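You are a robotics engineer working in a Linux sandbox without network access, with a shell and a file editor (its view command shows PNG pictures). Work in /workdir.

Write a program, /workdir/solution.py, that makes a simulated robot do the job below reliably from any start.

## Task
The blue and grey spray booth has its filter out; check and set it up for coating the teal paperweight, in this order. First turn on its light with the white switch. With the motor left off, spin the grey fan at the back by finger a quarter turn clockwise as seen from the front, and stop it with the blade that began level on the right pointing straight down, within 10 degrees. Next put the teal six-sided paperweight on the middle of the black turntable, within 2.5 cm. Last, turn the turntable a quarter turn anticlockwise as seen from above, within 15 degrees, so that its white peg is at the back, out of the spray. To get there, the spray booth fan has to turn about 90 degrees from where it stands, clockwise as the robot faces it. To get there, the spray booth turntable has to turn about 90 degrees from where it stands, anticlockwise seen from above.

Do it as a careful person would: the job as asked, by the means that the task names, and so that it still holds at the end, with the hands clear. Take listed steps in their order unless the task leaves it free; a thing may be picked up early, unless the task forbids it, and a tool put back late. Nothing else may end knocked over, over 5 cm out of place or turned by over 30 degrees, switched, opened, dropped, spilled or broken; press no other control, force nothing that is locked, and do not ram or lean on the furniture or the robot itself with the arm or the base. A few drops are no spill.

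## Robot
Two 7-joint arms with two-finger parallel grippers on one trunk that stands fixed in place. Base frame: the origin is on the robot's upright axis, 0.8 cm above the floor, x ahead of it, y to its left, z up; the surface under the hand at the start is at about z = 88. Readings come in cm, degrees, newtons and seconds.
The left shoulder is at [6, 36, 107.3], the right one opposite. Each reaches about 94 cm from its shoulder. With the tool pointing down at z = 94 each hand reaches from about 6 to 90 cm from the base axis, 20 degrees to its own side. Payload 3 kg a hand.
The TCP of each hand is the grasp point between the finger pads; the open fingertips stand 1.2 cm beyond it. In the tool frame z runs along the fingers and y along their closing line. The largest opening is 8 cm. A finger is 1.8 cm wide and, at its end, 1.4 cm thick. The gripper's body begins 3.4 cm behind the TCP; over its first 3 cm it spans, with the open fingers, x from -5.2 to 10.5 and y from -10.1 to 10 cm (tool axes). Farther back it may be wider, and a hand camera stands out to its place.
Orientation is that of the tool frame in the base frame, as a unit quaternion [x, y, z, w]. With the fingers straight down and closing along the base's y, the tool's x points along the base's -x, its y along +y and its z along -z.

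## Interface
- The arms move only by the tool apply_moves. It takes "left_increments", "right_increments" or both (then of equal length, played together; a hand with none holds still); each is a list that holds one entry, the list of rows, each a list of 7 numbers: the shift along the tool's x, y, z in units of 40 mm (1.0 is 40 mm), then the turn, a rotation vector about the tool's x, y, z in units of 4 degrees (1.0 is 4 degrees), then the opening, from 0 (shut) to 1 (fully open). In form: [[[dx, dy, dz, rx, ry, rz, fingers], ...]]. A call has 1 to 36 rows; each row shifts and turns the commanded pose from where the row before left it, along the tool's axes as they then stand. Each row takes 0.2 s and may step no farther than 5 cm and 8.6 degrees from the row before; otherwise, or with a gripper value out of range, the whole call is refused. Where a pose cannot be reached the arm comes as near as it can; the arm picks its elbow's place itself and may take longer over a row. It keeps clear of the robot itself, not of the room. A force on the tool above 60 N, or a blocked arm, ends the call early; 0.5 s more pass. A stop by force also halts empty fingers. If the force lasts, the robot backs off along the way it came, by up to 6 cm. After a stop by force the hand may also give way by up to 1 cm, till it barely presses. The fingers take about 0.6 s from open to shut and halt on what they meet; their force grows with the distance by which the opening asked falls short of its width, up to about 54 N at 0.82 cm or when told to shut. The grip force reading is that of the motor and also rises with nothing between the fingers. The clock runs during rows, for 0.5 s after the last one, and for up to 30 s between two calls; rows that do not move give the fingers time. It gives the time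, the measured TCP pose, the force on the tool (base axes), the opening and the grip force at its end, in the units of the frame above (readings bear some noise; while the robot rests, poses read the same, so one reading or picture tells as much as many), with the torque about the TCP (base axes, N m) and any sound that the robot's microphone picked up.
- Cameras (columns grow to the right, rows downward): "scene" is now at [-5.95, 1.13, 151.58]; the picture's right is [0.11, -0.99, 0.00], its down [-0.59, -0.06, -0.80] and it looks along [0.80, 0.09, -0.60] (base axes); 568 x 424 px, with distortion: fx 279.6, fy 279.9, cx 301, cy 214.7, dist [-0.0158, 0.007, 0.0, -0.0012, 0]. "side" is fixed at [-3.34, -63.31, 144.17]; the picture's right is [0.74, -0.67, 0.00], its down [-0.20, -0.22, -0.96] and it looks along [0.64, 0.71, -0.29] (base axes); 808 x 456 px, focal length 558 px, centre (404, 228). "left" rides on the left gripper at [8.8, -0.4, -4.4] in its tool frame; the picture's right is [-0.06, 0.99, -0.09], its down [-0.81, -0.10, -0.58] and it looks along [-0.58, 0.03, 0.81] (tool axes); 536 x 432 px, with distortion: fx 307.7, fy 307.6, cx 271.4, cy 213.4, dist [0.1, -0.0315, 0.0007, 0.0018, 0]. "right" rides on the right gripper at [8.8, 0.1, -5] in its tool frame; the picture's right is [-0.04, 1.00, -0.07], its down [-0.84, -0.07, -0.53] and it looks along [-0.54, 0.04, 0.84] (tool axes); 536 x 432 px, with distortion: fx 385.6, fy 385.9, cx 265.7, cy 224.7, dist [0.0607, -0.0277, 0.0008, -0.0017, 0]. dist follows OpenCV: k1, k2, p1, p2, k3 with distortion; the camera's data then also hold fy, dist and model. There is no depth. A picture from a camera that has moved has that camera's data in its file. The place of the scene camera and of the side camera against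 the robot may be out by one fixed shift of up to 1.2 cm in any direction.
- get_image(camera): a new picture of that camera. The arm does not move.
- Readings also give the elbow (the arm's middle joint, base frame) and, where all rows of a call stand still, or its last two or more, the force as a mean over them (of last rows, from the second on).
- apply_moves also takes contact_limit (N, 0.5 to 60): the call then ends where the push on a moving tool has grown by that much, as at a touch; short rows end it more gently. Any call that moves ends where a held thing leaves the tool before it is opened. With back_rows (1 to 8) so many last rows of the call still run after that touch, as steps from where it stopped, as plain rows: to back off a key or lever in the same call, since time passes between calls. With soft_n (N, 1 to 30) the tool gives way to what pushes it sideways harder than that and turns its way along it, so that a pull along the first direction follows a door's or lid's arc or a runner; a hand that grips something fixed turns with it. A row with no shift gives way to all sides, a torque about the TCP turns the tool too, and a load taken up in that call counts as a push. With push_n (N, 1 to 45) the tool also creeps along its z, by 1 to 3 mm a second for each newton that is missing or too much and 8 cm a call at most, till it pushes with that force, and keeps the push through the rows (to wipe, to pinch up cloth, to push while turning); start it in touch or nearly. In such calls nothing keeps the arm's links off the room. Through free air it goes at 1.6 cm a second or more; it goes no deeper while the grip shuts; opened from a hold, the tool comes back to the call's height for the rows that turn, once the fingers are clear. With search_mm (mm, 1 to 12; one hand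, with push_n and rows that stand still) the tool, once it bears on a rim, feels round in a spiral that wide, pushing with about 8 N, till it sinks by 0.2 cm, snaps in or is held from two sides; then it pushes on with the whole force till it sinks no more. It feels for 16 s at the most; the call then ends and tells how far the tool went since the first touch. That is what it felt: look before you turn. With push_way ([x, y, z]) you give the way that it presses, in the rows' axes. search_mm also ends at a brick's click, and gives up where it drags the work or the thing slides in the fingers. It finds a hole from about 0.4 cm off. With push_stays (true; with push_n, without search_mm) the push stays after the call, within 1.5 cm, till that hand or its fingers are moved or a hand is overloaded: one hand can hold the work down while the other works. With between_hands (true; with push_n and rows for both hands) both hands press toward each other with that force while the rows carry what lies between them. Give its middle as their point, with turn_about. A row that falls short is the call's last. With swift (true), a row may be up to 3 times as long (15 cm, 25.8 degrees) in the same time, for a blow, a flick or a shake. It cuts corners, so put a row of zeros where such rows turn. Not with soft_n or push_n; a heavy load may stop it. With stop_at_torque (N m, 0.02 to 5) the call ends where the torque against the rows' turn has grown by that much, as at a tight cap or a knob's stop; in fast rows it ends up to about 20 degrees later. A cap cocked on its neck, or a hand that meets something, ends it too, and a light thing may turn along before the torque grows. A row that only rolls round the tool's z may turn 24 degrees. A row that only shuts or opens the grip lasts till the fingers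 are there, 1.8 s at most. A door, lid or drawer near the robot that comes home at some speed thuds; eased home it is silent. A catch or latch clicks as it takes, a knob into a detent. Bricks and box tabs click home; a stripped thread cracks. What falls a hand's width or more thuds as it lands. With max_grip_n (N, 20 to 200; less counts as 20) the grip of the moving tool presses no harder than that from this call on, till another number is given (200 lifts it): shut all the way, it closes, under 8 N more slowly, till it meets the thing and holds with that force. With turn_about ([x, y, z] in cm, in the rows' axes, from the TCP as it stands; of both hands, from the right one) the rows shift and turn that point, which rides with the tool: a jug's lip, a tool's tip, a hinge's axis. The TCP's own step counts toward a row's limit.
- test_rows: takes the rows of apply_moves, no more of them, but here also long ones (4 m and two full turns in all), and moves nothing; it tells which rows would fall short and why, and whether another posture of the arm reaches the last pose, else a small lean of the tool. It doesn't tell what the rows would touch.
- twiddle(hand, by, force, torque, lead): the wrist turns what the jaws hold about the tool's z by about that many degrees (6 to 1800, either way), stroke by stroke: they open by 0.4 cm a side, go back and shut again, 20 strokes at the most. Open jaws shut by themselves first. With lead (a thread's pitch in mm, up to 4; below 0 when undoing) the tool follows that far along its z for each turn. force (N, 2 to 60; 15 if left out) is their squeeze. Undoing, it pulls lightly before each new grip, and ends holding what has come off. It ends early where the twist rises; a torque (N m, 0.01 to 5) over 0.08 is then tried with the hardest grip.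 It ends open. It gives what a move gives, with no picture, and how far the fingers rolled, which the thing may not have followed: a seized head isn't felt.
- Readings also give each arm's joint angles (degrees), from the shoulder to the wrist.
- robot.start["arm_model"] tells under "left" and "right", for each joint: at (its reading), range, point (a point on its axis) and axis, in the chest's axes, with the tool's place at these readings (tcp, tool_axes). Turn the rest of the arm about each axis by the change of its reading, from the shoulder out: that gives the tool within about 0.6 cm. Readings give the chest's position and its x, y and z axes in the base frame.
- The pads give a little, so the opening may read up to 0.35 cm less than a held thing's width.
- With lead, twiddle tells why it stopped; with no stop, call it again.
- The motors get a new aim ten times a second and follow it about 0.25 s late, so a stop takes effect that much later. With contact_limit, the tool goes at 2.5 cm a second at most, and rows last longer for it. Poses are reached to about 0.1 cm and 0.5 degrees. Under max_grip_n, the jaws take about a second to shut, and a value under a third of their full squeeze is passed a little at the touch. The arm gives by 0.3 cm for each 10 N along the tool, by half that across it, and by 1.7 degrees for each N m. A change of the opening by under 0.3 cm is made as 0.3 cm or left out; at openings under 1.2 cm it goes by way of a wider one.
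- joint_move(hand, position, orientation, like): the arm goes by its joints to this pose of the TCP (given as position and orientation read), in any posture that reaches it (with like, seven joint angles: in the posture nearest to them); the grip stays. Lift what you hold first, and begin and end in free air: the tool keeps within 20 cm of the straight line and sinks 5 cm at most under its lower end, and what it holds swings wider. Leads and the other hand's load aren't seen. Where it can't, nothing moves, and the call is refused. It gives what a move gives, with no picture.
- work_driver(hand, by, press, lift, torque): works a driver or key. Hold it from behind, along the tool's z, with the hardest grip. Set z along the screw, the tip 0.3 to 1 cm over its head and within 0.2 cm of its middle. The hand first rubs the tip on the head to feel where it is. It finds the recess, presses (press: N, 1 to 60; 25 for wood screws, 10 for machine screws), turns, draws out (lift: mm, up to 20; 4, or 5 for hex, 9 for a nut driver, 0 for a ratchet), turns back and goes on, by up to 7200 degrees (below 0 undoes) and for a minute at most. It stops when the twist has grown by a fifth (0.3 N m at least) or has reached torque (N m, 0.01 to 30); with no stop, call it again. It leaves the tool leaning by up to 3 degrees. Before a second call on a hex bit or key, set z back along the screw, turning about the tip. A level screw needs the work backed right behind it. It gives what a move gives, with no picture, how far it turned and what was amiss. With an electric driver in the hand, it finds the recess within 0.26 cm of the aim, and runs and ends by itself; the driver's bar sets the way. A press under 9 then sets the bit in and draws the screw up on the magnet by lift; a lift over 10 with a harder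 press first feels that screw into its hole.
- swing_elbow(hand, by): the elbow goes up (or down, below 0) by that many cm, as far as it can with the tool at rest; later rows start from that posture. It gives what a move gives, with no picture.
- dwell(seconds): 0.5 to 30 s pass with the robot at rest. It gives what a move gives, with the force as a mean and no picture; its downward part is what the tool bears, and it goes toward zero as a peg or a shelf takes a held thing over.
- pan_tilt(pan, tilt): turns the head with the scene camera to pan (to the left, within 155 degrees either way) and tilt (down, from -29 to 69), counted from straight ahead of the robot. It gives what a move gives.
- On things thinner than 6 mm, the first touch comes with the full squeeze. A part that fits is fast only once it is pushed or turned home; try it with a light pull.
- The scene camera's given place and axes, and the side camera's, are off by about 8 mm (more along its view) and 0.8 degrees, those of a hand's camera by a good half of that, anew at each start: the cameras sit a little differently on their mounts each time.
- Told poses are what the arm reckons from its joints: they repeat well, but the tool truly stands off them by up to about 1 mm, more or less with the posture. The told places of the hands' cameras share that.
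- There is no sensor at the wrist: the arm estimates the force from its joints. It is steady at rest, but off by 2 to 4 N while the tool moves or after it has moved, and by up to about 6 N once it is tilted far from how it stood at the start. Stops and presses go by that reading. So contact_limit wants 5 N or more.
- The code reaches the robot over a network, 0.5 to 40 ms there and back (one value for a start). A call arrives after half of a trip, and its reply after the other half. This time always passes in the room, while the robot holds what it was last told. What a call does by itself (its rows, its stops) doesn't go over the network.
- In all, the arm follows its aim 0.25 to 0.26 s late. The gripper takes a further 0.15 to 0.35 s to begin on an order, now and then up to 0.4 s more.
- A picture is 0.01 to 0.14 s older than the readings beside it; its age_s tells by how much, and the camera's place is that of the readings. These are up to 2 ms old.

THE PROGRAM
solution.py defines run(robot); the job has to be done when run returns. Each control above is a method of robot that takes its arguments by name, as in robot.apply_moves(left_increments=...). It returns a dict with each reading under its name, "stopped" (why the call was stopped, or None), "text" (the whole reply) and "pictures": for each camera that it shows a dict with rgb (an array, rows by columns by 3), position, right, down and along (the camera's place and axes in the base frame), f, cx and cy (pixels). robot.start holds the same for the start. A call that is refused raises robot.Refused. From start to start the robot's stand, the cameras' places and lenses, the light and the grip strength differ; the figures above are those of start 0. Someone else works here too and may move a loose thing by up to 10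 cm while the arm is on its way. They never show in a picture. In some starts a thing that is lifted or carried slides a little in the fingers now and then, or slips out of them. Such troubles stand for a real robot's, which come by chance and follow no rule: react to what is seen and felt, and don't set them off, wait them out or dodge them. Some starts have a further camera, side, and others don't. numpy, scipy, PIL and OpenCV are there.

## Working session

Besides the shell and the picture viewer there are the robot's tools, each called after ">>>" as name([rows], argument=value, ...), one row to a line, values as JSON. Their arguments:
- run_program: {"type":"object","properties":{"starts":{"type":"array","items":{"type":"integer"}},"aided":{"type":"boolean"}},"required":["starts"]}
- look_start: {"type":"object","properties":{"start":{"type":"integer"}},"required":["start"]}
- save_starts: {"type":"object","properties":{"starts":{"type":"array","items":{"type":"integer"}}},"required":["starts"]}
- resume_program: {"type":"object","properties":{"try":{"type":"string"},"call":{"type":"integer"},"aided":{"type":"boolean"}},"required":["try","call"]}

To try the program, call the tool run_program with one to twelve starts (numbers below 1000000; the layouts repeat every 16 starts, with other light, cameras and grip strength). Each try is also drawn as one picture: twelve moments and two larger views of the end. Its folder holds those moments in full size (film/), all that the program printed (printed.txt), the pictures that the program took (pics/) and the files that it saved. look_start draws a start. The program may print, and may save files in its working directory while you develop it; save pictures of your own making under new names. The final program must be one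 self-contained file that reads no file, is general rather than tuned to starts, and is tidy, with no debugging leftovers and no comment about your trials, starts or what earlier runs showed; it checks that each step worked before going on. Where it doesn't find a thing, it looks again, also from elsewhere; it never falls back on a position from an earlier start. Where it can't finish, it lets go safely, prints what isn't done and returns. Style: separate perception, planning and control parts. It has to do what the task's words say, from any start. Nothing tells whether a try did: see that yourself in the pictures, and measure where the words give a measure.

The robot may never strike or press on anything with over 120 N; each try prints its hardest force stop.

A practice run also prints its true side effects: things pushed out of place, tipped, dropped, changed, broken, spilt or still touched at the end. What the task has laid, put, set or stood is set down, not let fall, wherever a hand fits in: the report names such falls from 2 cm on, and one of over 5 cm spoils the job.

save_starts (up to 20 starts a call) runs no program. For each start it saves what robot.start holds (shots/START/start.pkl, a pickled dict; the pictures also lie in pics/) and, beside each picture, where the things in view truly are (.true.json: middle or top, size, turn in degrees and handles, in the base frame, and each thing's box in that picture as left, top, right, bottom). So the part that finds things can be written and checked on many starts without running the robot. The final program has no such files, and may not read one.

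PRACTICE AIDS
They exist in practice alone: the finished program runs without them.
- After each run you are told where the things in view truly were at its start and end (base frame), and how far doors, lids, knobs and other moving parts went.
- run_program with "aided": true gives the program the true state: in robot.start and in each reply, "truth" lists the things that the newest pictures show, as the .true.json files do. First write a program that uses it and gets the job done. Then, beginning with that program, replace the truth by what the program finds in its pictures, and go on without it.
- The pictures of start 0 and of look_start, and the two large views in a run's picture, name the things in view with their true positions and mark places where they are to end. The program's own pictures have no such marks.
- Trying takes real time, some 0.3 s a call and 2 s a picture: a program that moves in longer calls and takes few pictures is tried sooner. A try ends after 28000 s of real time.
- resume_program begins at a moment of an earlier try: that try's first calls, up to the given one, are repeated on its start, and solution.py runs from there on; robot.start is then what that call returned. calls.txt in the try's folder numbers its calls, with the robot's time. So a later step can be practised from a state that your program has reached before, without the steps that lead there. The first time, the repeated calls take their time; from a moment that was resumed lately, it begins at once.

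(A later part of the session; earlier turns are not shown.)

>>> run_program(starts=[2000,2001,2002,2003,2004,2005,2006,2007,2008,2009,2010,2011])

```text
start 2000: the program ran to its end; ended at 183 s after 90 calls; force stops 0; side effects: none; picture: runs/020_start2000/film.png
truly, at the start (base frame, cm): spray booth light switch middle [58.5, -17.6, 126.3], turned to -0.0 degrees (shut 0.0, open 24.0); spray booth fan middle [87.6, 0.6, 107.6], turned to -0.0 degrees (shut 0.0, open 360.0); dull resin paperweight middle [41.9, 0.5, 90.4], turned 91.0 degrees; top of the spray booth turntable top [65.2, 0.1, 90.5], turned -89.0 degrees; spray booth turntable middle [65.2, 0.0, 90.0], turned to 0.0 degrees (shut 0.0, open 360.0); spray booth fan switch middle [58.4, -12.7, 126.3], turned to -0.0 degrees (shut 0.0, open 24.0); can of gold spray paint button middle [43.5, 31.0, 106.3], slid to -0.0 (shut 0.0, open 0.3)
truly, at the end (base frame, cm): spray booth light switch middle [58.5, -17.6, 126.4], turned to 24.0 degrees (shut 0.0, open 24.0); spray booth fan middle [87.6, 0.6, 107.6], turned to 89.3 degrees (shut 0.0, open 360.0); dull resin paperweight middle [65.2, 0.1, 92.8], turned -141.0 degrees; top of the spray booth turntable top [65.2, 0.1, 90.5], turned 0.0 degrees; spray booth turntable middle [65.3, 0.1, 90.0], turned to 89.1 degrees (shut 0.0, open 360.0); can of gold spray paint button middle [43.5, 31.0, 106.3], slid to -0.0 (shut 0.0, open 0.3)
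truly, parts that move: spray booth light switch turns from 0 (shut) to 24 (open) degrees: -0 at the start, -0 to 24 on the way, 24 at the end; spray booth fan turns from 0 (shut) to 360 (open) degrees: -0 at the start, -0 to 89.3 on the way, 89.3 at the end; spray booth turntable turns from 0 (shut) to 360 (open) degrees: 0 at the start, -1 to 89.3 on the way, 89.1 at the end; spray booth fan switch turns from 0 (shut) to 24 (open) degrees: -0 at the start, -0 to -0 on the way, -0 at the end; can of gold spray paint button slides from 0 (shut) to 3 (open) mm: -0 at the start, -0 to -0 on the way, -0 at the end; can of clear sealer button slides from 0 (shut) to 3 (open) mm: -0 at the start, -0 to -0 on the way, -0 at the end; machine counter acrylics drawer slides from 0 (shut) to 389 (open) mm: 0 at the start, 0 to 0 on the way, 0 at the end; mug press clamp slides from 0 (shut) to 20 (open) mm: -0 at the start, -0 to -0 on the way, -0 at the end

start 2001: the program ran to its end; ended at 214 s after 113 calls; force stops 0; side effects: none; picture: runs/020_start2001/film.png
truly, at the start (base frame, cm): spray booth light switch middle [47.8, -25.1, 114.3], turned to -0.0 degrees (shut 0.0, open 24.0); spray booth fan middle [77.3, -10.7, 97.6], turned to 0.0 degrees (shut 0.0, open 360.0); dull resin paperweight middle [33.9, -6.2, 82.1], turned 85.0 degrees; top of the spray booth turntable top [56.0, -8.9, 82.1], turned -95.0 degrees; spray booth turntable middle [56.0, -9.0, 81.7], turned to 0.0 degrees (shut 0.0, open 360.0); spray booth fan switch middle [48.2, -20.4, 114.3], turned to -0.0 degrees (shut 0.0, open 24.0); can of gold spray paint button middle [39.3, 21.7, 96.3], slid to -0.0 (shut 0.0, open 0.3); can of clear sealer button middle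 [53.8, 17.2, 96.3], slid to -0.0 (shut 0.0, open 0.3)
truly, at the end (base frame, cm): spray booth light switch middle [47.8, -25.1, 114.5], turned to 24.0 degrees (shut 0.0, open 24.0); spray booth fan middle [77.3, -10.7, 97.6], turned to 89.1 degrees (shut 0.0, open 360.0); dull resin paperweight middle [56.0, -9.0, 84.3], turned 177.0 degrees; top of the spray booth turntable top [56.0, -8.9, 82.1], turned -6.0 degrees; spray booth turntable middle [56.1, -8.9, 81.7], turned to 89.0 degrees (shut 0.0, open 360.0); spray booth fan switch middle [48.2, -20.4, 114.3], turned to -0.0 degrees (shut 0.0, open 24.0)
truly, parts that move: spray booth light switch turns from 0 (shut) to 24 (open) degrees: -0 at the start, -0 to 24 on the way, 24 at the end; spray booth fan turns from 0 (shut) to 360 (open) degrees: 0 at the start, 0 to 89.1 on the way, 89.1 at the end; spray booth turntable turns from 0 (shut) to 360 (open) degrees: 0 at the start, 0 to 89.4 on the way, 89 at the end; spray booth fan switch turns from 0 (shut) to 24 (open) degrees: -0 at the start, -0 to -0 on the way, -0 at the end; can of gold spray paint button slides from 0 (shut) to 3 (open) mm: -0 at the start, -0 to -0 on the way, -0 at the end; can of clear sealer button slides from 0 (shut) to 3 (open) mm: -0 at the start, -0 to -0 on the way, -0 at the end; machine counter acrylics drawer slides from 0 (shut) to 372 (open) mm: 0 at the start, 0 to 0 on the way, 0 at the end; mug press clamp slides from 0 (shut) to 19 (open) mm: -0 at the start, -0 to -0 on the way, -0 at the end

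start 2002: the program ran to its end; ended at 179 s after 93 calls; force stops 0; side effects: none; picture: runs/020_start2002/film.png
truly, at the start (base frame, cm): spray booth light switch middle [51.5, -21.6, 131.7], turned to -0.0 degrees (shut 0.0, open 24.0); spray booth fan middle [82.8, -3.2, 112.4], turned to -0.0 degrees (shut 0.0, open 360.0); dull resin paperweight middle [34.5, -2.0, 94.7], turned 90.0 degrees; top of the spray booth turntable top [59.1, -3.1, 94.7], turned -90.0 degrees; spray booth turntable middle [59.1, -3.2, 94.2], turned to 0.0 degrees (shut 0.0, open 360.0); spray booth fan switch middle [51.5, -16.5, 131.7], turned to -0.0 degrees (shut 0.0, open 24.0); can of gold spray paint button middle [38.5, 27.8, 111.0], slid to -0.0 (shut 0.0, open 0.3)
truly, at the end (base frame, cm): spray booth light switch middle [51.5, -21.6, 131.8], turned to 24.0 degrees (shut 0.0, open 24.0); spray booth fan middle [82.8, -3.3, 112.5], turned to 88.6 degrees (shut 0.0, open 360.0); dull resin paperweight middle [59.1, -3.1, 97.3], turned -145.0 degrees; top of the spray booth turntable top [59.1, -3.1, 94.7], turned -1.0 degrees; spray booth turntable middle [59.2, -3.1, 94.2], turned to 89.0 degrees (shut 0.0, open 360.0); spray booth fan switch middle [51.5, -16.5, 131.7], turned to -0.0 degrees (shut 0.0, open 24.0); can of gold spray paint button middle [38.5, 27.8, 111.0], slid to -0.0 (shut 0.0, open 0.3)
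truly, parts that move: spray booth light switch turns from 0 (shut) to 24 (open) degrees: -0 at the start, -0 to 24 on the way, 24 at the end; spray booth fan turns from 0 (shut) to 360 (open) degrees: -0 at the start, -0 to 88.6 on the way, 88.6 at the end; spray booth turntable turns from 0 (shut) to 360 (open) degrees: 0 at the start, -1.5 to 89 on the way, 89 at the end; spray booth fan switch turns from 0 (shut) to 24 (open) degrees: -0 at the start, -0 to -0 on the way, -0 at the end; can of gold spray paint button slides from 0 (shut) to 3 (open) mm: -0 at the start, -0 to -0 on the way, -0 at the end; can of clear sealer button slides from 0 (shut) to 3 (open) mm: -0 at the start, -0 to -0 on the way, -0 at the end; machine counter acrylics drawer slides from 0 (shut) to 411 (open) mm: 0 at the start, 0 to 0 on the way, 0 at the end; machine counter clay drawer slides from 0 (shut) to 411 (open) mm: 0 at the start, 0 to 0 on the way, 0 at the end

start 2003: the program ran to its end; ended at 217 s after 112 calls; force stops 0; side effects: none; picture: runs/020_start2003/film.png
truly, at the start (base frame, cm): spray booth light switch middle [60.2, -29.6, 119.2], turned to -0.0 degrees (shut 0.0, open 24.0); spray booth fan middle [88.0, -11.4, 101.7], turned to 0.0 degrees (shut 0.0, open 360.0); dull resin paperweight middle [43.7, -12.4, 85.5], turned 93.0 degrees; top of the spray booth turntable top [66.3, -12.4, 85.6], turned -87.0 degrees; spray booth turntable middle [66.3, -12.5, 85.2], turned to 0.0 degrees (shut 0.0, open 360.0); spray booth fan switch middle [60.0, -24.9, 119.2], turned to -0.0 degrees (shut 0.0, open 24.0); can of gold spray paint button middle [46.5, 16.4, 100.4], slid to -0.0 (shut 0.0, open 0.3); can of clear sealer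 button middle [63.3, 14.5, 100.4], slid to -0.0 (shut 0.0, open 0.3)
truly, at the end (base frame, cm): spray booth light switch middle [60.2, -29.6, 119.3], turned to 24.0 degrees (shut 0.0, open 24.0); spray booth fan middle [88.0, -11.4, 101.7], turned to 88.6 degrees (shut 0.0, open 360.0); dull resin paperweight middle [66.3, -12.6, 87.8], turned -141.0 degrees; top of the spray booth turntable top [66.3, -12.4, 85.6], turned -1.0 degrees; spray booth turntable middle [66.4, -12.4, 85.2], turned to 85.9 degrees (shut 0.0, open 360.0)
truly, parts that move: spray booth light switch turns from 0 (shut) to 24 (open) degrees: -0 at the start, -0 to 24 on the way, 24 at the end; spray booth fan turns from 0 (shut) to 360 (open) degrees: 0 at the start, 0 to 88.6 on the way, 88.6 at the end; spray booth turntable turns from 0 (shut) to 360 (open) degrees: 0 at the start, 0 to 85.9 on the way, 85.9 at the end; spray booth fan switch turns from 0 (shut) to 24 (open) degrees: -0 at the start, -0 to -0 on the way, -0 at the end; can of gold spray paint button slides from 0 (shut) to 3 (open) mm: -0 at the start, -0 to -0 on the way, -0 at the end; can of clear sealer button slides from 0 (shut) to 3 (open) mm: -0 at the start, -0 to -0 on the way, -0 at the end; machine counter acrylics drawer slides from 0 (shut) to 377 (open) mm: 0 at the start, 0 to 0 on the way, 0 at the end; machine counter clay drawer slides from 0 (shut) to 377 (open) mm: 0 at the start, 0 to 0 on the way, 0 at the end

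start 2004: the program ran to its end; ended at 188 s after 95 calls; force stops 0; side effects: none; picture: runs/020_start2004/film.png
truly, at the start (base frame, cm): spray booth light switch middle [55.8, -36.6, 131.7], turned to -0.0 degrees (shut 0.0, open 24.0); spray booth fan middle [88.3, -20.1, 112.4], turned to -0.0 degrees (shut 0.0, open 360.0); dull resin paperweight middle [39.9, -15.9, 94.5], turned 86.0 degrees; top of the spray booth turntable top [64.6, -18.5, 94.6], turned -94.0 degrees; spray booth turntable middle [64.6, -18.7, 94.1], turned to 0.0 degrees (shut 0.0, open 360.0); spray booth fan switch middle [56.2, -31.4, 131.7], turned to -0.0 degrees (shut 0.0, open 24.0); can of gold spray paint button middle [44.1, 15.9, 110.9], slid to -0.0 (shut 0.0, open 0.3)
truly, at the end (base frame, cm): spray booth light switch middle [55.8, -36.6, 131.8], turned to 24.0 degrees (shut 0.0, open 24.0); spray booth fan middle [88.3, -20.1, 112.4], turned to 87.8 degrees (shut 0.0, open 360.0); dull resin paperweight middle [64.6, -18.6, 97.0], turned -150.0 degrees; top of the spray booth turntable top [64.6, -18.5, 94.6], turned -6.0 degrees; spray booth turntable middle [64.7, -18.6, 94.1], turned to 87.6 degrees (shut 0.0, open 360.0); spray booth fan switch middle [56.2, -31.4, 131.7], turned to -0.0 degrees (shut 0.0, open 24.0)
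truly, parts that move: spray booth light switch turns from 0 (shut) to 24 (open) degrees: -0 at the start, -0 to 24 on the way, 24 at the end; spray booth fan turns from 0 (shut) to 360 (open) degrees: -0 at the start, -0 to 87.8 on the way, 87.8 at the end; spray booth turntable turns from 0 (shut) to 360 (open) degrees: 0 at the start, -1.8 to 87.6 on the way, 87.6 at the end; spray booth fan switch turns from 0 (shut) to 24 (open) degrees: -0 at the start, -0 to -0 on the way, -0 at the end; can of gold spray paint button slides from 0 (shut) to 3 (open) mm: -0 at the start, -0 to -0 on the way, -0 at the end; can of clear sealer button slides from 0 (shut) to 3 (open) mm: -0 at the start, -0 to -0 on the way, -0 at the end; mug press clamp slides from 0 (shut) to 21 (open) mm: -0 at the start, -0 to -0 on the way, -0 at the end; mug press power switch turns from 0 (shut) to 24 (open) degrees: -0 at the start, -0 to -0 on the way, -0 at the end

start 2005: the program ran to its end; ended at 179 s after 90 calls; force stops 0; side effects: none; picture: runs/020_start2005/film.png
truly, at the start (base frame, cm): spray booth light switch middle [64.8, -31.2, 135.2], turned to -0.0 degrees (shut 0.0, open 24.0); spray booth fan middle [95.2, -10.9, 115.5], turned to -0.0 degrees (shut 0.0, open 360.0); dull resin paperweight middle [46.5, -12.5, 97.1], turned 93.0 degrees; top of the spray booth turntable top [71.4, -12.2, 97.3], turned -87.0 degrees; spray booth turntable middle [71.4, -12.3, 96.8], turned to 0.0 degrees (shut 0.0, open 360.0); spray booth fan switch middle [64.5, -26.0, 135.2], turned to -0.0 degrees (shut 0.0, open 24.0); can of gold spray paint button middle [47.3, 19.1, 114.0], slid to -0.0 (shut 0.0, open 0.3)
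truly, at the end (base frame, cm): spray booth light switch middle [64.8, -31.2, 135.3], turned to 24.0 degrees (shut 0.0, open 24.0); spray booth fan middle [95.2, -10.9, 115.5], turned to 89.6 degrees (shut 0.0, open 360.0); dull resin paperweight middle [71.4, -12.3, 99.7], turned -143.0 degrees; top of the spray booth turntable top [71.4, -12.2, 97.3], turned 1.0 degrees; spray booth turntable middle [71.5, -12.2, 96.8], turned to 87.7 degrees (shut 0.0, open 360.0); spray booth fan switch middle [64.5, -26.0, 135.2], turned to -0.0 degrees (shut 0.0, open 24.0); can of gold spray paint button middle [47.3, 19.1, 114.0], slid to -0.0 (shut 0.0, open 0.3)
truly, parts that move: spray booth light switch turns from 0 (shut) to 24 (open) degrees: -0 at the start, -0 to 24 on the way, 24 at the end; spray booth fan turns from 0 (shut) to 360 (open) degrees: -0 at the start, -0 to 89.6 on the way, 89.6 at the end; spray booth turntable turns from 0 (shut) to 360 (open) degrees: 0 at the start, 0 to 87.7 on the way, 87.7 at the end; spray booth fan switch turns from 0 (shut) to 24 (open) degrees: -0 at the start, -0 to -0 on the way, -0 at the end; can of gold spray paint button slides from 0 (shut) to 3 (open) mm: -0 at the start, -0 to -0 on the way, -0 at the end; can of clear sealer button slides from 0 (shut) to 3 (open) mm: -0 at the start, -0 to -0 on the way, -0 at the end; machine counter acrylics drawer slides from 0 (shut) to 414 (open) mm: 0 at the start, 0 to 0 on the way, 0 at the end

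start 2006: the program ran to its end; ended at 241 s after 135 calls; force stops 0; side effects: none; picture: runs/020_start2006/film.png
truly, at the start (base frame, cm): spray booth light switch middle [48.7, -31.9, 108.9], turned to -0.0 degrees (shut 0.0, open 24.0); spray booth fan middle [74.5, -12.0, 92.8], turned to -0.0 degrees (shut 0.0, open 360.0); dull resin paperweight middle [31.3, -16.4, 78.0], turned 97.0 degrees; top of the spray booth turntable top [53.4, -14.6, 78.0], turned -83.0 degrees; spray booth turntable middle [53.4, -14.7, 77.6], turned to 0.0 degrees (shut 0.0, open 360.0); spray booth fan switch middle [48.1, -27.4, 108.9], turned to -0.0 degrees (shut 0.0, open 24.0); can of clear sealer button middle [42.6, 18.0, 91.6], slid to -0.0 (shut 0.0, open 0.3); can of gold spray paint button middle [29.7, 10.9, 91.6], slid to -0.0 (shut 0.0, open 0.3)
truly, at the end (base frame, cm): spray booth light switch middle [48.7, -31.9, 109.0], turned to 24.0 degrees (shut 0.0, open 24.0); spray booth fan middle [74.5, -12.0, 92.8], turned to 90.1 degrees (shut 0.0, open 360.0); dull resin paperweight middle [53.4, -14.5, 80.1], turned -134.0 degrees; top of the spray booth turntable top [53.4, -14.6, 78.0], turned 7.0 degrees; spray booth turntable middle [53.5, -14.6, 77.6], turned to 89.8 degrees (shut 0.0, open 360.0); travel tumbler middle [69.1, 49.0, 140.7], turned -6.0 degrees; travel tumbler middle [67.0, 60.1, 140.7], turned -8.0 degrees; travel tumbler middle [67.0, 68.9, 140.7], turned -168.0 degrees
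truly, parts that move: spray booth light switch turns from 0 (shut) to 24 (open) degrees: -0 at the start, -0 to 24 on the way, 24 at the end; spray booth fan turns from 0 (shut) to 360 (open) degrees: -0 at the start, -0 to 90.1 on the way, 90.1 at the end; spray booth turntable turns from 0 (shut) to 360 (open) degrees: 0 at the start, 0 to 89.8 on the way, 89.8 at the end; spray booth fan switch turns from 0 (shut) to 24 (open) degrees: -0 at the start, -0 to -0 on the way, -0 at the end; can of clear sealer button slides from 0 (shut) to 3 (open) mm: -0 at the start, -0 to -0 on the way, -0 at the end; can of gold spray paint button slides from 0 (shut) to 3 (open) mm: -0 at the start, -0 to -0 on the way, -0 at the end; machine counter acrylics drawer slides from 0 (shut) to 370 (open) mm: 0 at the start, 0 to 0 on the way, 0 at the end; mug press clamp slides from 0 (shut) to 19 (open) mm: -0 at the start, -0 to -0 on the way, -0 at the end

start 2007: the program ran to its end; ended at 207 s after 107 calls; force stops 0; side effects: none; picture: runs/020_start2007/film.png
truly, at the start (base frame, cm): spray booth light switch middle [56.3, -15.7, 120.2], turned to -0.0 degrees (shut 0.0, open 24.0); spray booth fan middle [85.5, 5.6, 102.7], turned to -0.0 degrees (shut 0.0, open 360.0); dull resin paperweight middle [37.4, 2.1, 86.3], turned 95.0 degrees; top of the spray booth turntable top [62.0, 3.4, 86.5], turned -85.0 degrees; spray booth turntable middle [62.0, 3.3, 86.1], turned to 0.0 degrees (shut 0.0, open 360.0); spray booth fan switch middle [55.8, -10.6, 120.2], turned to -0.0 degrees (shut 0.0, open 24.0); can of gold spray paint button middle [38.3, 34.3, 101.4], slid to -0.0 (shut 0.0, open 0.3); can of clear sealer button middle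 [51.3, 37.1, 101.4], slid to -0.0 (shut 0.0, open 0.3)
truly, at the end (base frame, cm): spray booth light switch middle [56.3, -15.7, 120.3], turned to 24.0 degrees (shut 0.0, open 24.0); spray booth fan middle [85.5, 5.6, 102.7], turned to 89.5 degrees (shut 0.0, open 360.0); dull resin paperweight middle [62.1, 3.4, 88.6], turned -138.0 degrees; top of the spray booth turntable top [62.0, 3.4, 86.5], turned 3.0 degrees; spray booth turntable middle [62.1, 3.4, 86.1], turned to 87.7 degrees (shut 0.0, open 360.0)
truly, parts that move: spray booth light switch turns from 0 (shut) to 24 (open) degrees: -0 at the start, -0 to 24 on the way, 24 at the end; spray booth fan turns from 0 (shut) to 360 (open) degrees: -0 at the start, -0 to 89.5 on the way, 89.5 at the end; spray booth turntable turns from 0 (shut) to 360 (open) degrees: 0 at the start, -0.8 to 87.8 on the way, 87.7 at the end; spray booth fan switch turns from 0 (shut) to 24 (open) degrees: -0 at the start, -0 to -0 on the way, -0 at the end; can of gold spray paint button slides from 0 (shut) to 3 (open) mm: -0 at the start, -0 to -0 on the way, -0 at the end; can of clear sealer button slides from 0 (shut) to 3 (open) mm: -0 at the start, -0 to -0 on the way, -0 at the end; machine counter acrylics drawer slides from 0 (shut) to 410 (open) mm: 0 at the start, 0 to 0 on the way, 0 at the end; machine counter clay drawer slides from 0 (shut) to 410 (open) mm: 0 at the start, 0 to 0 on the way, 0 at the end

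start 2008: the program ran to its end; ended at 181 s after 91 calls; force stops 0; side effects: none; picture: runs/020_start2008/film.png
truly, at the start (base frame, cm): spray booth light switch middle [56.5, -27.3, 137.1], turned to -0.0 degrees (shut 0.0, open 24.0); spray booth fan middle [87.2, -6.6, 117.0], turned to -0.0 degrees (shut 0.0, open 360.0); dull resin paperweight middle [38.0, -8.4, 98.5], turned 93.0 degrees; top of the spray booth turntable top [63.1, -8.0, 98.6], turned -87.0 degrees; spray booth turntable middle [63.1, -8.1, 98.1], turned to 0.0 degrees (shut 0.0, open 360.0); spray booth fan switch middle [56.2, -22.0, 137.1], turned to -0.0 degrees (shut 0.0, open 24.0); can of gold spray paint button middle [39.1, 22.4, 115.5], slid to -0.0 (shut 0.0, open 0.3); can of clear sealer button middle [57.9, 22.2, 115.5], slid to -0.0 (shut 0.0, open 0.3)
truly, at the end (base frame, cm): spray booth light switch middle [56.5, -27.3, 137.2], turned to 24.0 degrees (shut 0.0, open 24.0); spray booth fan middle [87.2, -6.6, 117.0], turned to 88.1 degrees (shut 0.0, open 360.0); dull resin paperweight middle [62.9, -7.8, 101.2], turned -141.0 degrees; top of the spray booth turntable top [63.1, -8.0, 98.6], turned 5.0 degrees; spray booth turntable middle [63.2, -8.0, 98.1], turned to 91.2 degrees (shut 0.0, open 360.0); spray booth fan switch middle [56.2, -22.0, 137.1], turned to -0.0 degrees (shut 0.0, open 24.0); can of gold spray paint button middle [39.1, 22.4, 115.5], slid to -0.0 (shut 0.0, open 0.3)
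truly, parts that move: spray booth light switch turns from 0 (shut) to 24 (open) degrees: -0 at the start, -0 to 24 on the way, 24 at the end; spray booth fan turns from 0 (shut) to 360 (open) degrees: -0 at the start, -0 to 88.1 on the way, 88.1 at the end; spray booth turntable turns from 0 (shut) to 360 (open) degrees: 0 at the start, 0 to 91.3 on the way, 91.2 at the end; spray booth fan switch turns from 0 (shut) to 24 (open) degrees: -0 at the start, -0 to -0 on the way, -0 at the end; can of gold spray paint button slides from 0 (shut) to 3 (open) mm: -0 at the start, -0 to -0 on the way, -0 at the end; can of clear sealer button slides from 0 (shut) to 3 (open) mm: -0 at the start, -0 to -0 on the way, -0 at the end; mug press clamp slides from 0 (shut) to 21 (open) mm: -0 at the start, -0 to -0 on the way, -0 at the end; machine counter acrylics drawer slides from 0 (shut) to 419 (open) mm: 0 at the start, 0 to 0 on the way, 0 at the end

start 2009: the program ran to its end; ended at 172 s after 91 calls; force stops 0; side effects: none; picture: runs/020_start2009/film.png
truly, at the start (base frame, cm): spray booth light switch middle [59.1, -30.9, 128.1], turned to -0.0 degrees (shut 0.0, open 24.0); spray booth fan middle [89.5, -15.5, 109.4], turned to 0.0 degrees (shut 0.0, open 360.0); dull resin paperweight middle [44.2, -11.5, 92.2], turned 86.0 degrees; top of the spray booth turntable top [67.3, -14.0, 92.1], turned -94.0 degrees; spray booth turntable middle [67.3, -14.1, 91.7], turned to 0.0 degrees (shut 0.0, open 360.0); spray booth fan switch middle [59.4, -26.1, 128.1], turned to -0.0 degrees (shut 0.0, open 24.0); can of gold spray paint button middle [49.4, 18.1, 108.0], slid to -0.0 (shut 0.0, open 0.3); can of clear sealer button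 middle [63.3, 18.6, 108.0], slid to -0.0 (shut 0.0, open 0.3); can of gold spray paint middle [49.4, 18.1, 98.3], turned -44.0 degrees
truly, at the end (base frame, cm): spray booth light switch middle [59.1, -30.9, 128.2], turned to 24.0 degrees (shut 0.0, open 24.0); spray booth fan middle [89.5, -15.5, 109.4], turned to 89.8 degrees (shut 0.0, open 360.0); dull resin paperweight middle [67.4, -14.1, 94.6], turned -155.0 degrees; top of the spray booth turntable top [67.3, -14.0, 92.1], turned -10.0 degrees; spray booth turntable middle [67.4, -14.0, 91.7], turned to 83.8 degrees (shut 0.0, open 360.0); spray booth fan switch middle [59.4, -26.1, 128.1], turned to -0.0 degrees (shut 0.0, open 24.0)
truly, parts that move: spray booth light switch turns from 0 (shut) to 24 (open) degrees: -0 at the start, -0 to 24 on the way, 24 at the end; spray booth fan turns from 0 (shut) to 360 (open) degrees: 0 at the start, 0 to 89.8 on the way, 89.8 at the end; spray booth turntable turns from 0 (shut) to 360 (open) degrees: 0 at the start, -0.2 to 83.8 on the way, 83.8 at the end; spray booth fan switch turns from 0 (shut) to 24 (open) degrees: -0 at the start, -0 to -0 on the way, -0 at the end; can of gold spray paint button slides from 0 (shut) to 3 (open) mm: -0 at the start, -0 to -0 on the way, -0 at the end; can of clear sealer button slides from 0 (shut) to 3 (open) mm: -0 at the start, -0 to -0 on the way, -0 at the end; machine counter acrylics drawer slides from 0 (shut) to 387 (open) mm: 0 at the start, 0 to 0 on the way, 0 at the end; mug press clamp slides from 0 (shut) to 20 (open) mm: -0 at the start, -0 to -0 on the way, -0 at the end

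start 2010: the program ran to its end; ended at 195 s after 103 calls; force stops 0; side effects: none; picture: runs/020_start2010/film.png
truly, at the start (base frame, cm): spray booth light switch middle [48.7, -23.5, 109.6], turned to -0.0 degrees (shut 0.0, open 24.0); spray booth fan middle [74.7, -4.0, 93.5], turned to -0.0 degrees (shut 0.0, open 360.0); dull resin paperweight middle [31.6, -7.8, 78.4], turned 96.0 degrees; top of the spray booth turntable top [53.6, -6.3, 78.6], turned -84.0 degrees; spray booth turntable middle [53.6, -6.4, 78.2], turned to 0.0 degrees (shut 0.0, open 360.0); spray booth fan switch middle [48.2, -19.0, 109.6], turned to -0.0 degrees (shut 0.0, open 24.0); can of clear sealer button middle [46.2, 23.2, 92.3], slid to -0.0 (shut 0.0, open 0.3)
truly, at the end (base frame, cm): spray booth light switch middle [48.7, -23.5, 109.7], turned to 24.0 degrees (shut 0.0, open 24.0); spray booth fan middle [74.7, -4.0, 93.5], turned to 91.2 degrees (shut 0.0, open 360.0); dull resin paperweight middle [53.5, -6.2, 80.5], turned -120.0 degrees; top of the spray booth turntable top [53.6, -6.3, 78.6], turned 5.0 degrees; spray booth turntable middle [53.7, -6.3, 78.2], turned to 89.2 degrees (shut 0.0, open 360.0); travel tumbler middle [70.0, 56.7, 141.4], turned -6.0 degrees; travel tumbler middle [68.0, 67.8, 141.4], turned -9.0 degrees
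truly, parts that move: spray booth light switch turns from 0 (shut) to 24 (open) degrees: -0 at the start, -0 to 24 on the way, 24 at the end; spray booth fan turns from 0 (shut) to 360 (open) degrees: -0 at the start, -0 to 91.2 on the way, 91.2 at the end; spray booth turntable turns from 0 (shut) to 360 (open) degrees: 0 at the start, -31.7 to 89.2 on the way, 89.2 at the end; spray booth fan switch turns from 0 (shut) to 24 (open) degrees: -0 at the start, -0 to -0 on the way, -0 at the end; can of clear sealer button slides from 0 (shut) to 3 (open) mm: -0 at the start, -0 to -0 on the way, -0 at the end; can of gold spray paint button slides from 0 (shut) to 3 (open) mm: -0 at the start, -0 to -0 on the way, -0 at the end; machine counter acrylics drawer slides from 0 (shut) to 368 (open) mm: 0 at the start, 0 to 0 on the way, 0 at the end; mug press clamp slides from 0 (shut) to 19 (open) mm: -0 at the start, -0 to -0 on the way, -0 at the end

start 2011: the program ran to its end; ended at 194 s after 102 calls; force stops 0; side effects: none; picture: runs/020_start2011/film.png
truly, at the start (base frame, cm): spray booth light switch middle [62.6, -14.6, 119.0], turned to -0.0 degrees (shut 0.0, open 24.0); spray booth fan middle [90.9, 4.9, 101.4], turned to 0.0 degrees (shut 0.0, open 360.0); dull resin paperweight middle [45.1, 2.8, 85.0], turned 94.0 degrees; top of the spray booth turntable top [68.5, 3.3, 85.2], turned -86.0 degrees; spray booth turntable middle [68.5, 3.2, 84.7], turned to 0.0 degrees (shut 0.0, open 360.0); spray booth fan switch middle [62.2, -9.8, 119.0], turned to -0.0 degrees (shut 0.0, open 24.0); can of gold spray paint button middle [46.9, 33.0, 100.1], slid to -0.0 (shut 0.0, open 0.3); can of clear sealer button middle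 [56.8, 36.9, 100.1], slid to -0.0 (shut 0.0, open 0.3)
truly, at the end (base frame, cm): spray booth light switch middle [62.6, -14.6, 119.1], turned to 24.0 degrees (shut 0.0, open 24.0); spray booth fan middle [90.9, 4.9, 101.4], turned to 91.2 degrees (shut 0.0, open 360.0); dull resin paperweight middle [68.4, 3.4, 87.3], turned 177.0 degrees; top of the spray booth turntable top [68.5, 3.3, 85.2], turned 5.0 degrees; spray booth turntable middle [68.6, 3.4, 84.7], turned to 90.9 degrees (shut 0.0, open 360.0)
truly, parts that move: spray booth light switch turns from 0 (shut) to 24 (open) degrees: -0 at the start, -0 to 24 on the way, 24 at the end; spray booth fan turns from 0 (shut) to 360 (open) degrees: 0 at the start, 0 to 91.2 on the way, 91.2 at the end; spray booth turntable turns from 0 (shut) to 360 (open) degrees: 0 at the start, -1.7 to 90.9 on the way, 90.9 at the end; spray booth fan switch turns from 0 (shut) to 24 (open) degrees: -0 at the start, -0 to -0 on the way, -0 at the end; can of gold spray paint button slides from 0 (shut) to 3 (open) mm: -0 at the start, -0 to -0 on the way, -0 at the end; can of clear sealer button slides from 0 (shut) to 3 (open) mm: -0 at the start, -0 to -0 on the way, -0 at the end; machine counter acrylics drawer slides from 0 (shut) to 390 (open) mm: 0 at the start, 0 to 0 on the way, 0 at the end; machine counter clay drawer slides from 0 (shut) to 390 (open) mm: 0 at the start, 0 to 0 on the way, 0 at the end
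```

```bash
cd /workdir && cmp solution.py solution_final_020.py && echo same; ls runs/020_start2010 runs/020_start2010/pics; cat runs/020_start2010/printed.txt; cat runs/020_start2010/calls.txt | cut -c1-200
```

```text
same
runs/020_start2010:
calls.txt
film
film.png
pics
printed.txt
solution.py

runs/020_start2010/pics:
000_left.json
000_left.png
000_right.json
000_right.png
000_scene.json
000_scene.png
000_side.json
000_side.png
001_scene.json
001_scene.png
002_right.json
002_right.png
003_left.json
003_left.png
017_left.json
017_left.png
034_right.json
034_right.png
040_right.json
040_right.png
045_right.json
045_right.png
051_right.json
051_right.png
052_right.json
052_right.png
062_right.json
062_right.png
070_right.json
070_right.png
080_right.json
080_right.png
081_right.json
081_right.png
088_right.json
088_right.png
089_right.json
089_right.png
095_right.json
095_right.png
097_right.json
097_right.png
108_right.json
108_right.png
109_right.json
109_right.png
118_right.json
118_right.png
119_right.json
119_right.png
1 0.1 s get_image
2 1.6 s get_image
3 1.6 s get_image
4 6.9 s apply_moves
5 8.7 s joint_move
6 9.8 s joint_move
7 11.9 s apply_moves
8 13.3 s joint_move
9 14.6 s joint_move
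10 15.7 s joint_move
11 16.9 s joint_move
12 17.9 s joint_move
13 19.1 s joint_move
14 19.1 s get_image
15 22.9 s joint_move
16 23.9 s joint_move
17 24.9 s joint_move
18 26.0 s joint_move
19 28.0 s joint_move
20 29.1 s joint_move
21 30.3 s joint_move
22 31.5 s joint_move
23 33.4 s joint_move
24 34.5 s joint_move
25 35.7 s joint_move
26 36.7 s joint_move
27 37.8 s joint_move
28 37.8 s get_image
29 39.9 s joint_move
30 41.2 s joint_move
31 42.5 s joint_move
32 43.9 s joint_move
33 43.9 s get_image
34 46.7 s joint_move
35 47.9 s joint_move
36 49.0 s joint_move
37 49.0 s get_image
38 55.5 s apply_moves
39 59.1 s apply_moves
40 61.1 s apply_moves
41 61.1 s get_image
42 61.1 s get_image
43 73.5 s joint_move
44 74.6 s joint_move
45 75.8 s joint_move
46 77.0 s joint_move
47 78.2 s joint_move
48 79.4 s joint_move
49 80.6 s joint_move
50 80.6 s get_image
51 86.2 s apply_moves
52 89.1 s apply_moves
53 93.2 s apply_moves
54 94.7 s apply_moves
55 96.2 s apply_moves
56 96.2 s get_image
57 108.4 s joint_move
58 113.3 s apply_moves
59 116.2 s apply_moves
60 120.1 s apply_moves
61 121.6 s apply_moves
62 123.1 s apply_moves
63 123.1 s get_image
64 123.2 s get_image
65 125.0 s joint_move
66 126.4 s joint_move
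67 127.8 s joint_move
68 128.9 s joint_move
69 129.9 s joint_move
70 129.9 s get_image
71 130.1 s get_image
72 134.7 s joint_move
73 135.8 s joint_move
74 136.9 s joint_move
75 138.5 s apply_moves
76 138.5 s get_image
77 142.8 s apply_moves
78 142.8 s get_image
79 145.9 s apply_moves
80 147.7 s apply_moves
81 148.9 s apply_moves
82 153.0 s apply_moves
83 158.8 s apply_moves
84 160.7 s apply_moves
85 162.0 s apply_moves
86 163.7 s apply_moves
87 163.7 s get_image
88 163.9 s get_image
89 171.3 s apply_moves
90 172.3 s joint_move
91 175.7 s apply_moves
92 177.9 s apply_moves
93 184.4 s apply_moves
94 186.1 s apply_moves
95 186.1 s get_image
96 186.2 s get_image
97 187.8 s joint_move
98 189.0 s joint_move
99 190.2 s joint_move
100 191.4 s joint_move
101 192.7 s joint_move
102 193.9 s joint_move
103 195.1 s joint_move
```

```bash
cd /workdir && ls runs | tail -30; ls src; wc -l src/*
```

```text
018_start1017
018_start1018
018_start1020
018_start1021
018_start1025
018_start1026
018_start1028
018_start1030
018_start1034
018_start1039
019_start1018
019_start1041
019_start1043
019_start1046
019_start1047
019_start1050
019_start1052
019_start1054
020_start2000
020_start2001
020_start2002
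020_start2003
020_start2004
020_start2005
020_start2006
020_start2007
020_start2008
020_start2009
020_start2010
020_start2011
a_head.py
b_booth.py
c_see.py
d_plan.py
e_control.py
f_job.py
   97 src/a_head.py
  136 src/b_booth.py
  353 src/c_see.py
  414 src/d_plan.py
  109 src/e_control.py
  268 src/f_job.py
 1377 total
```

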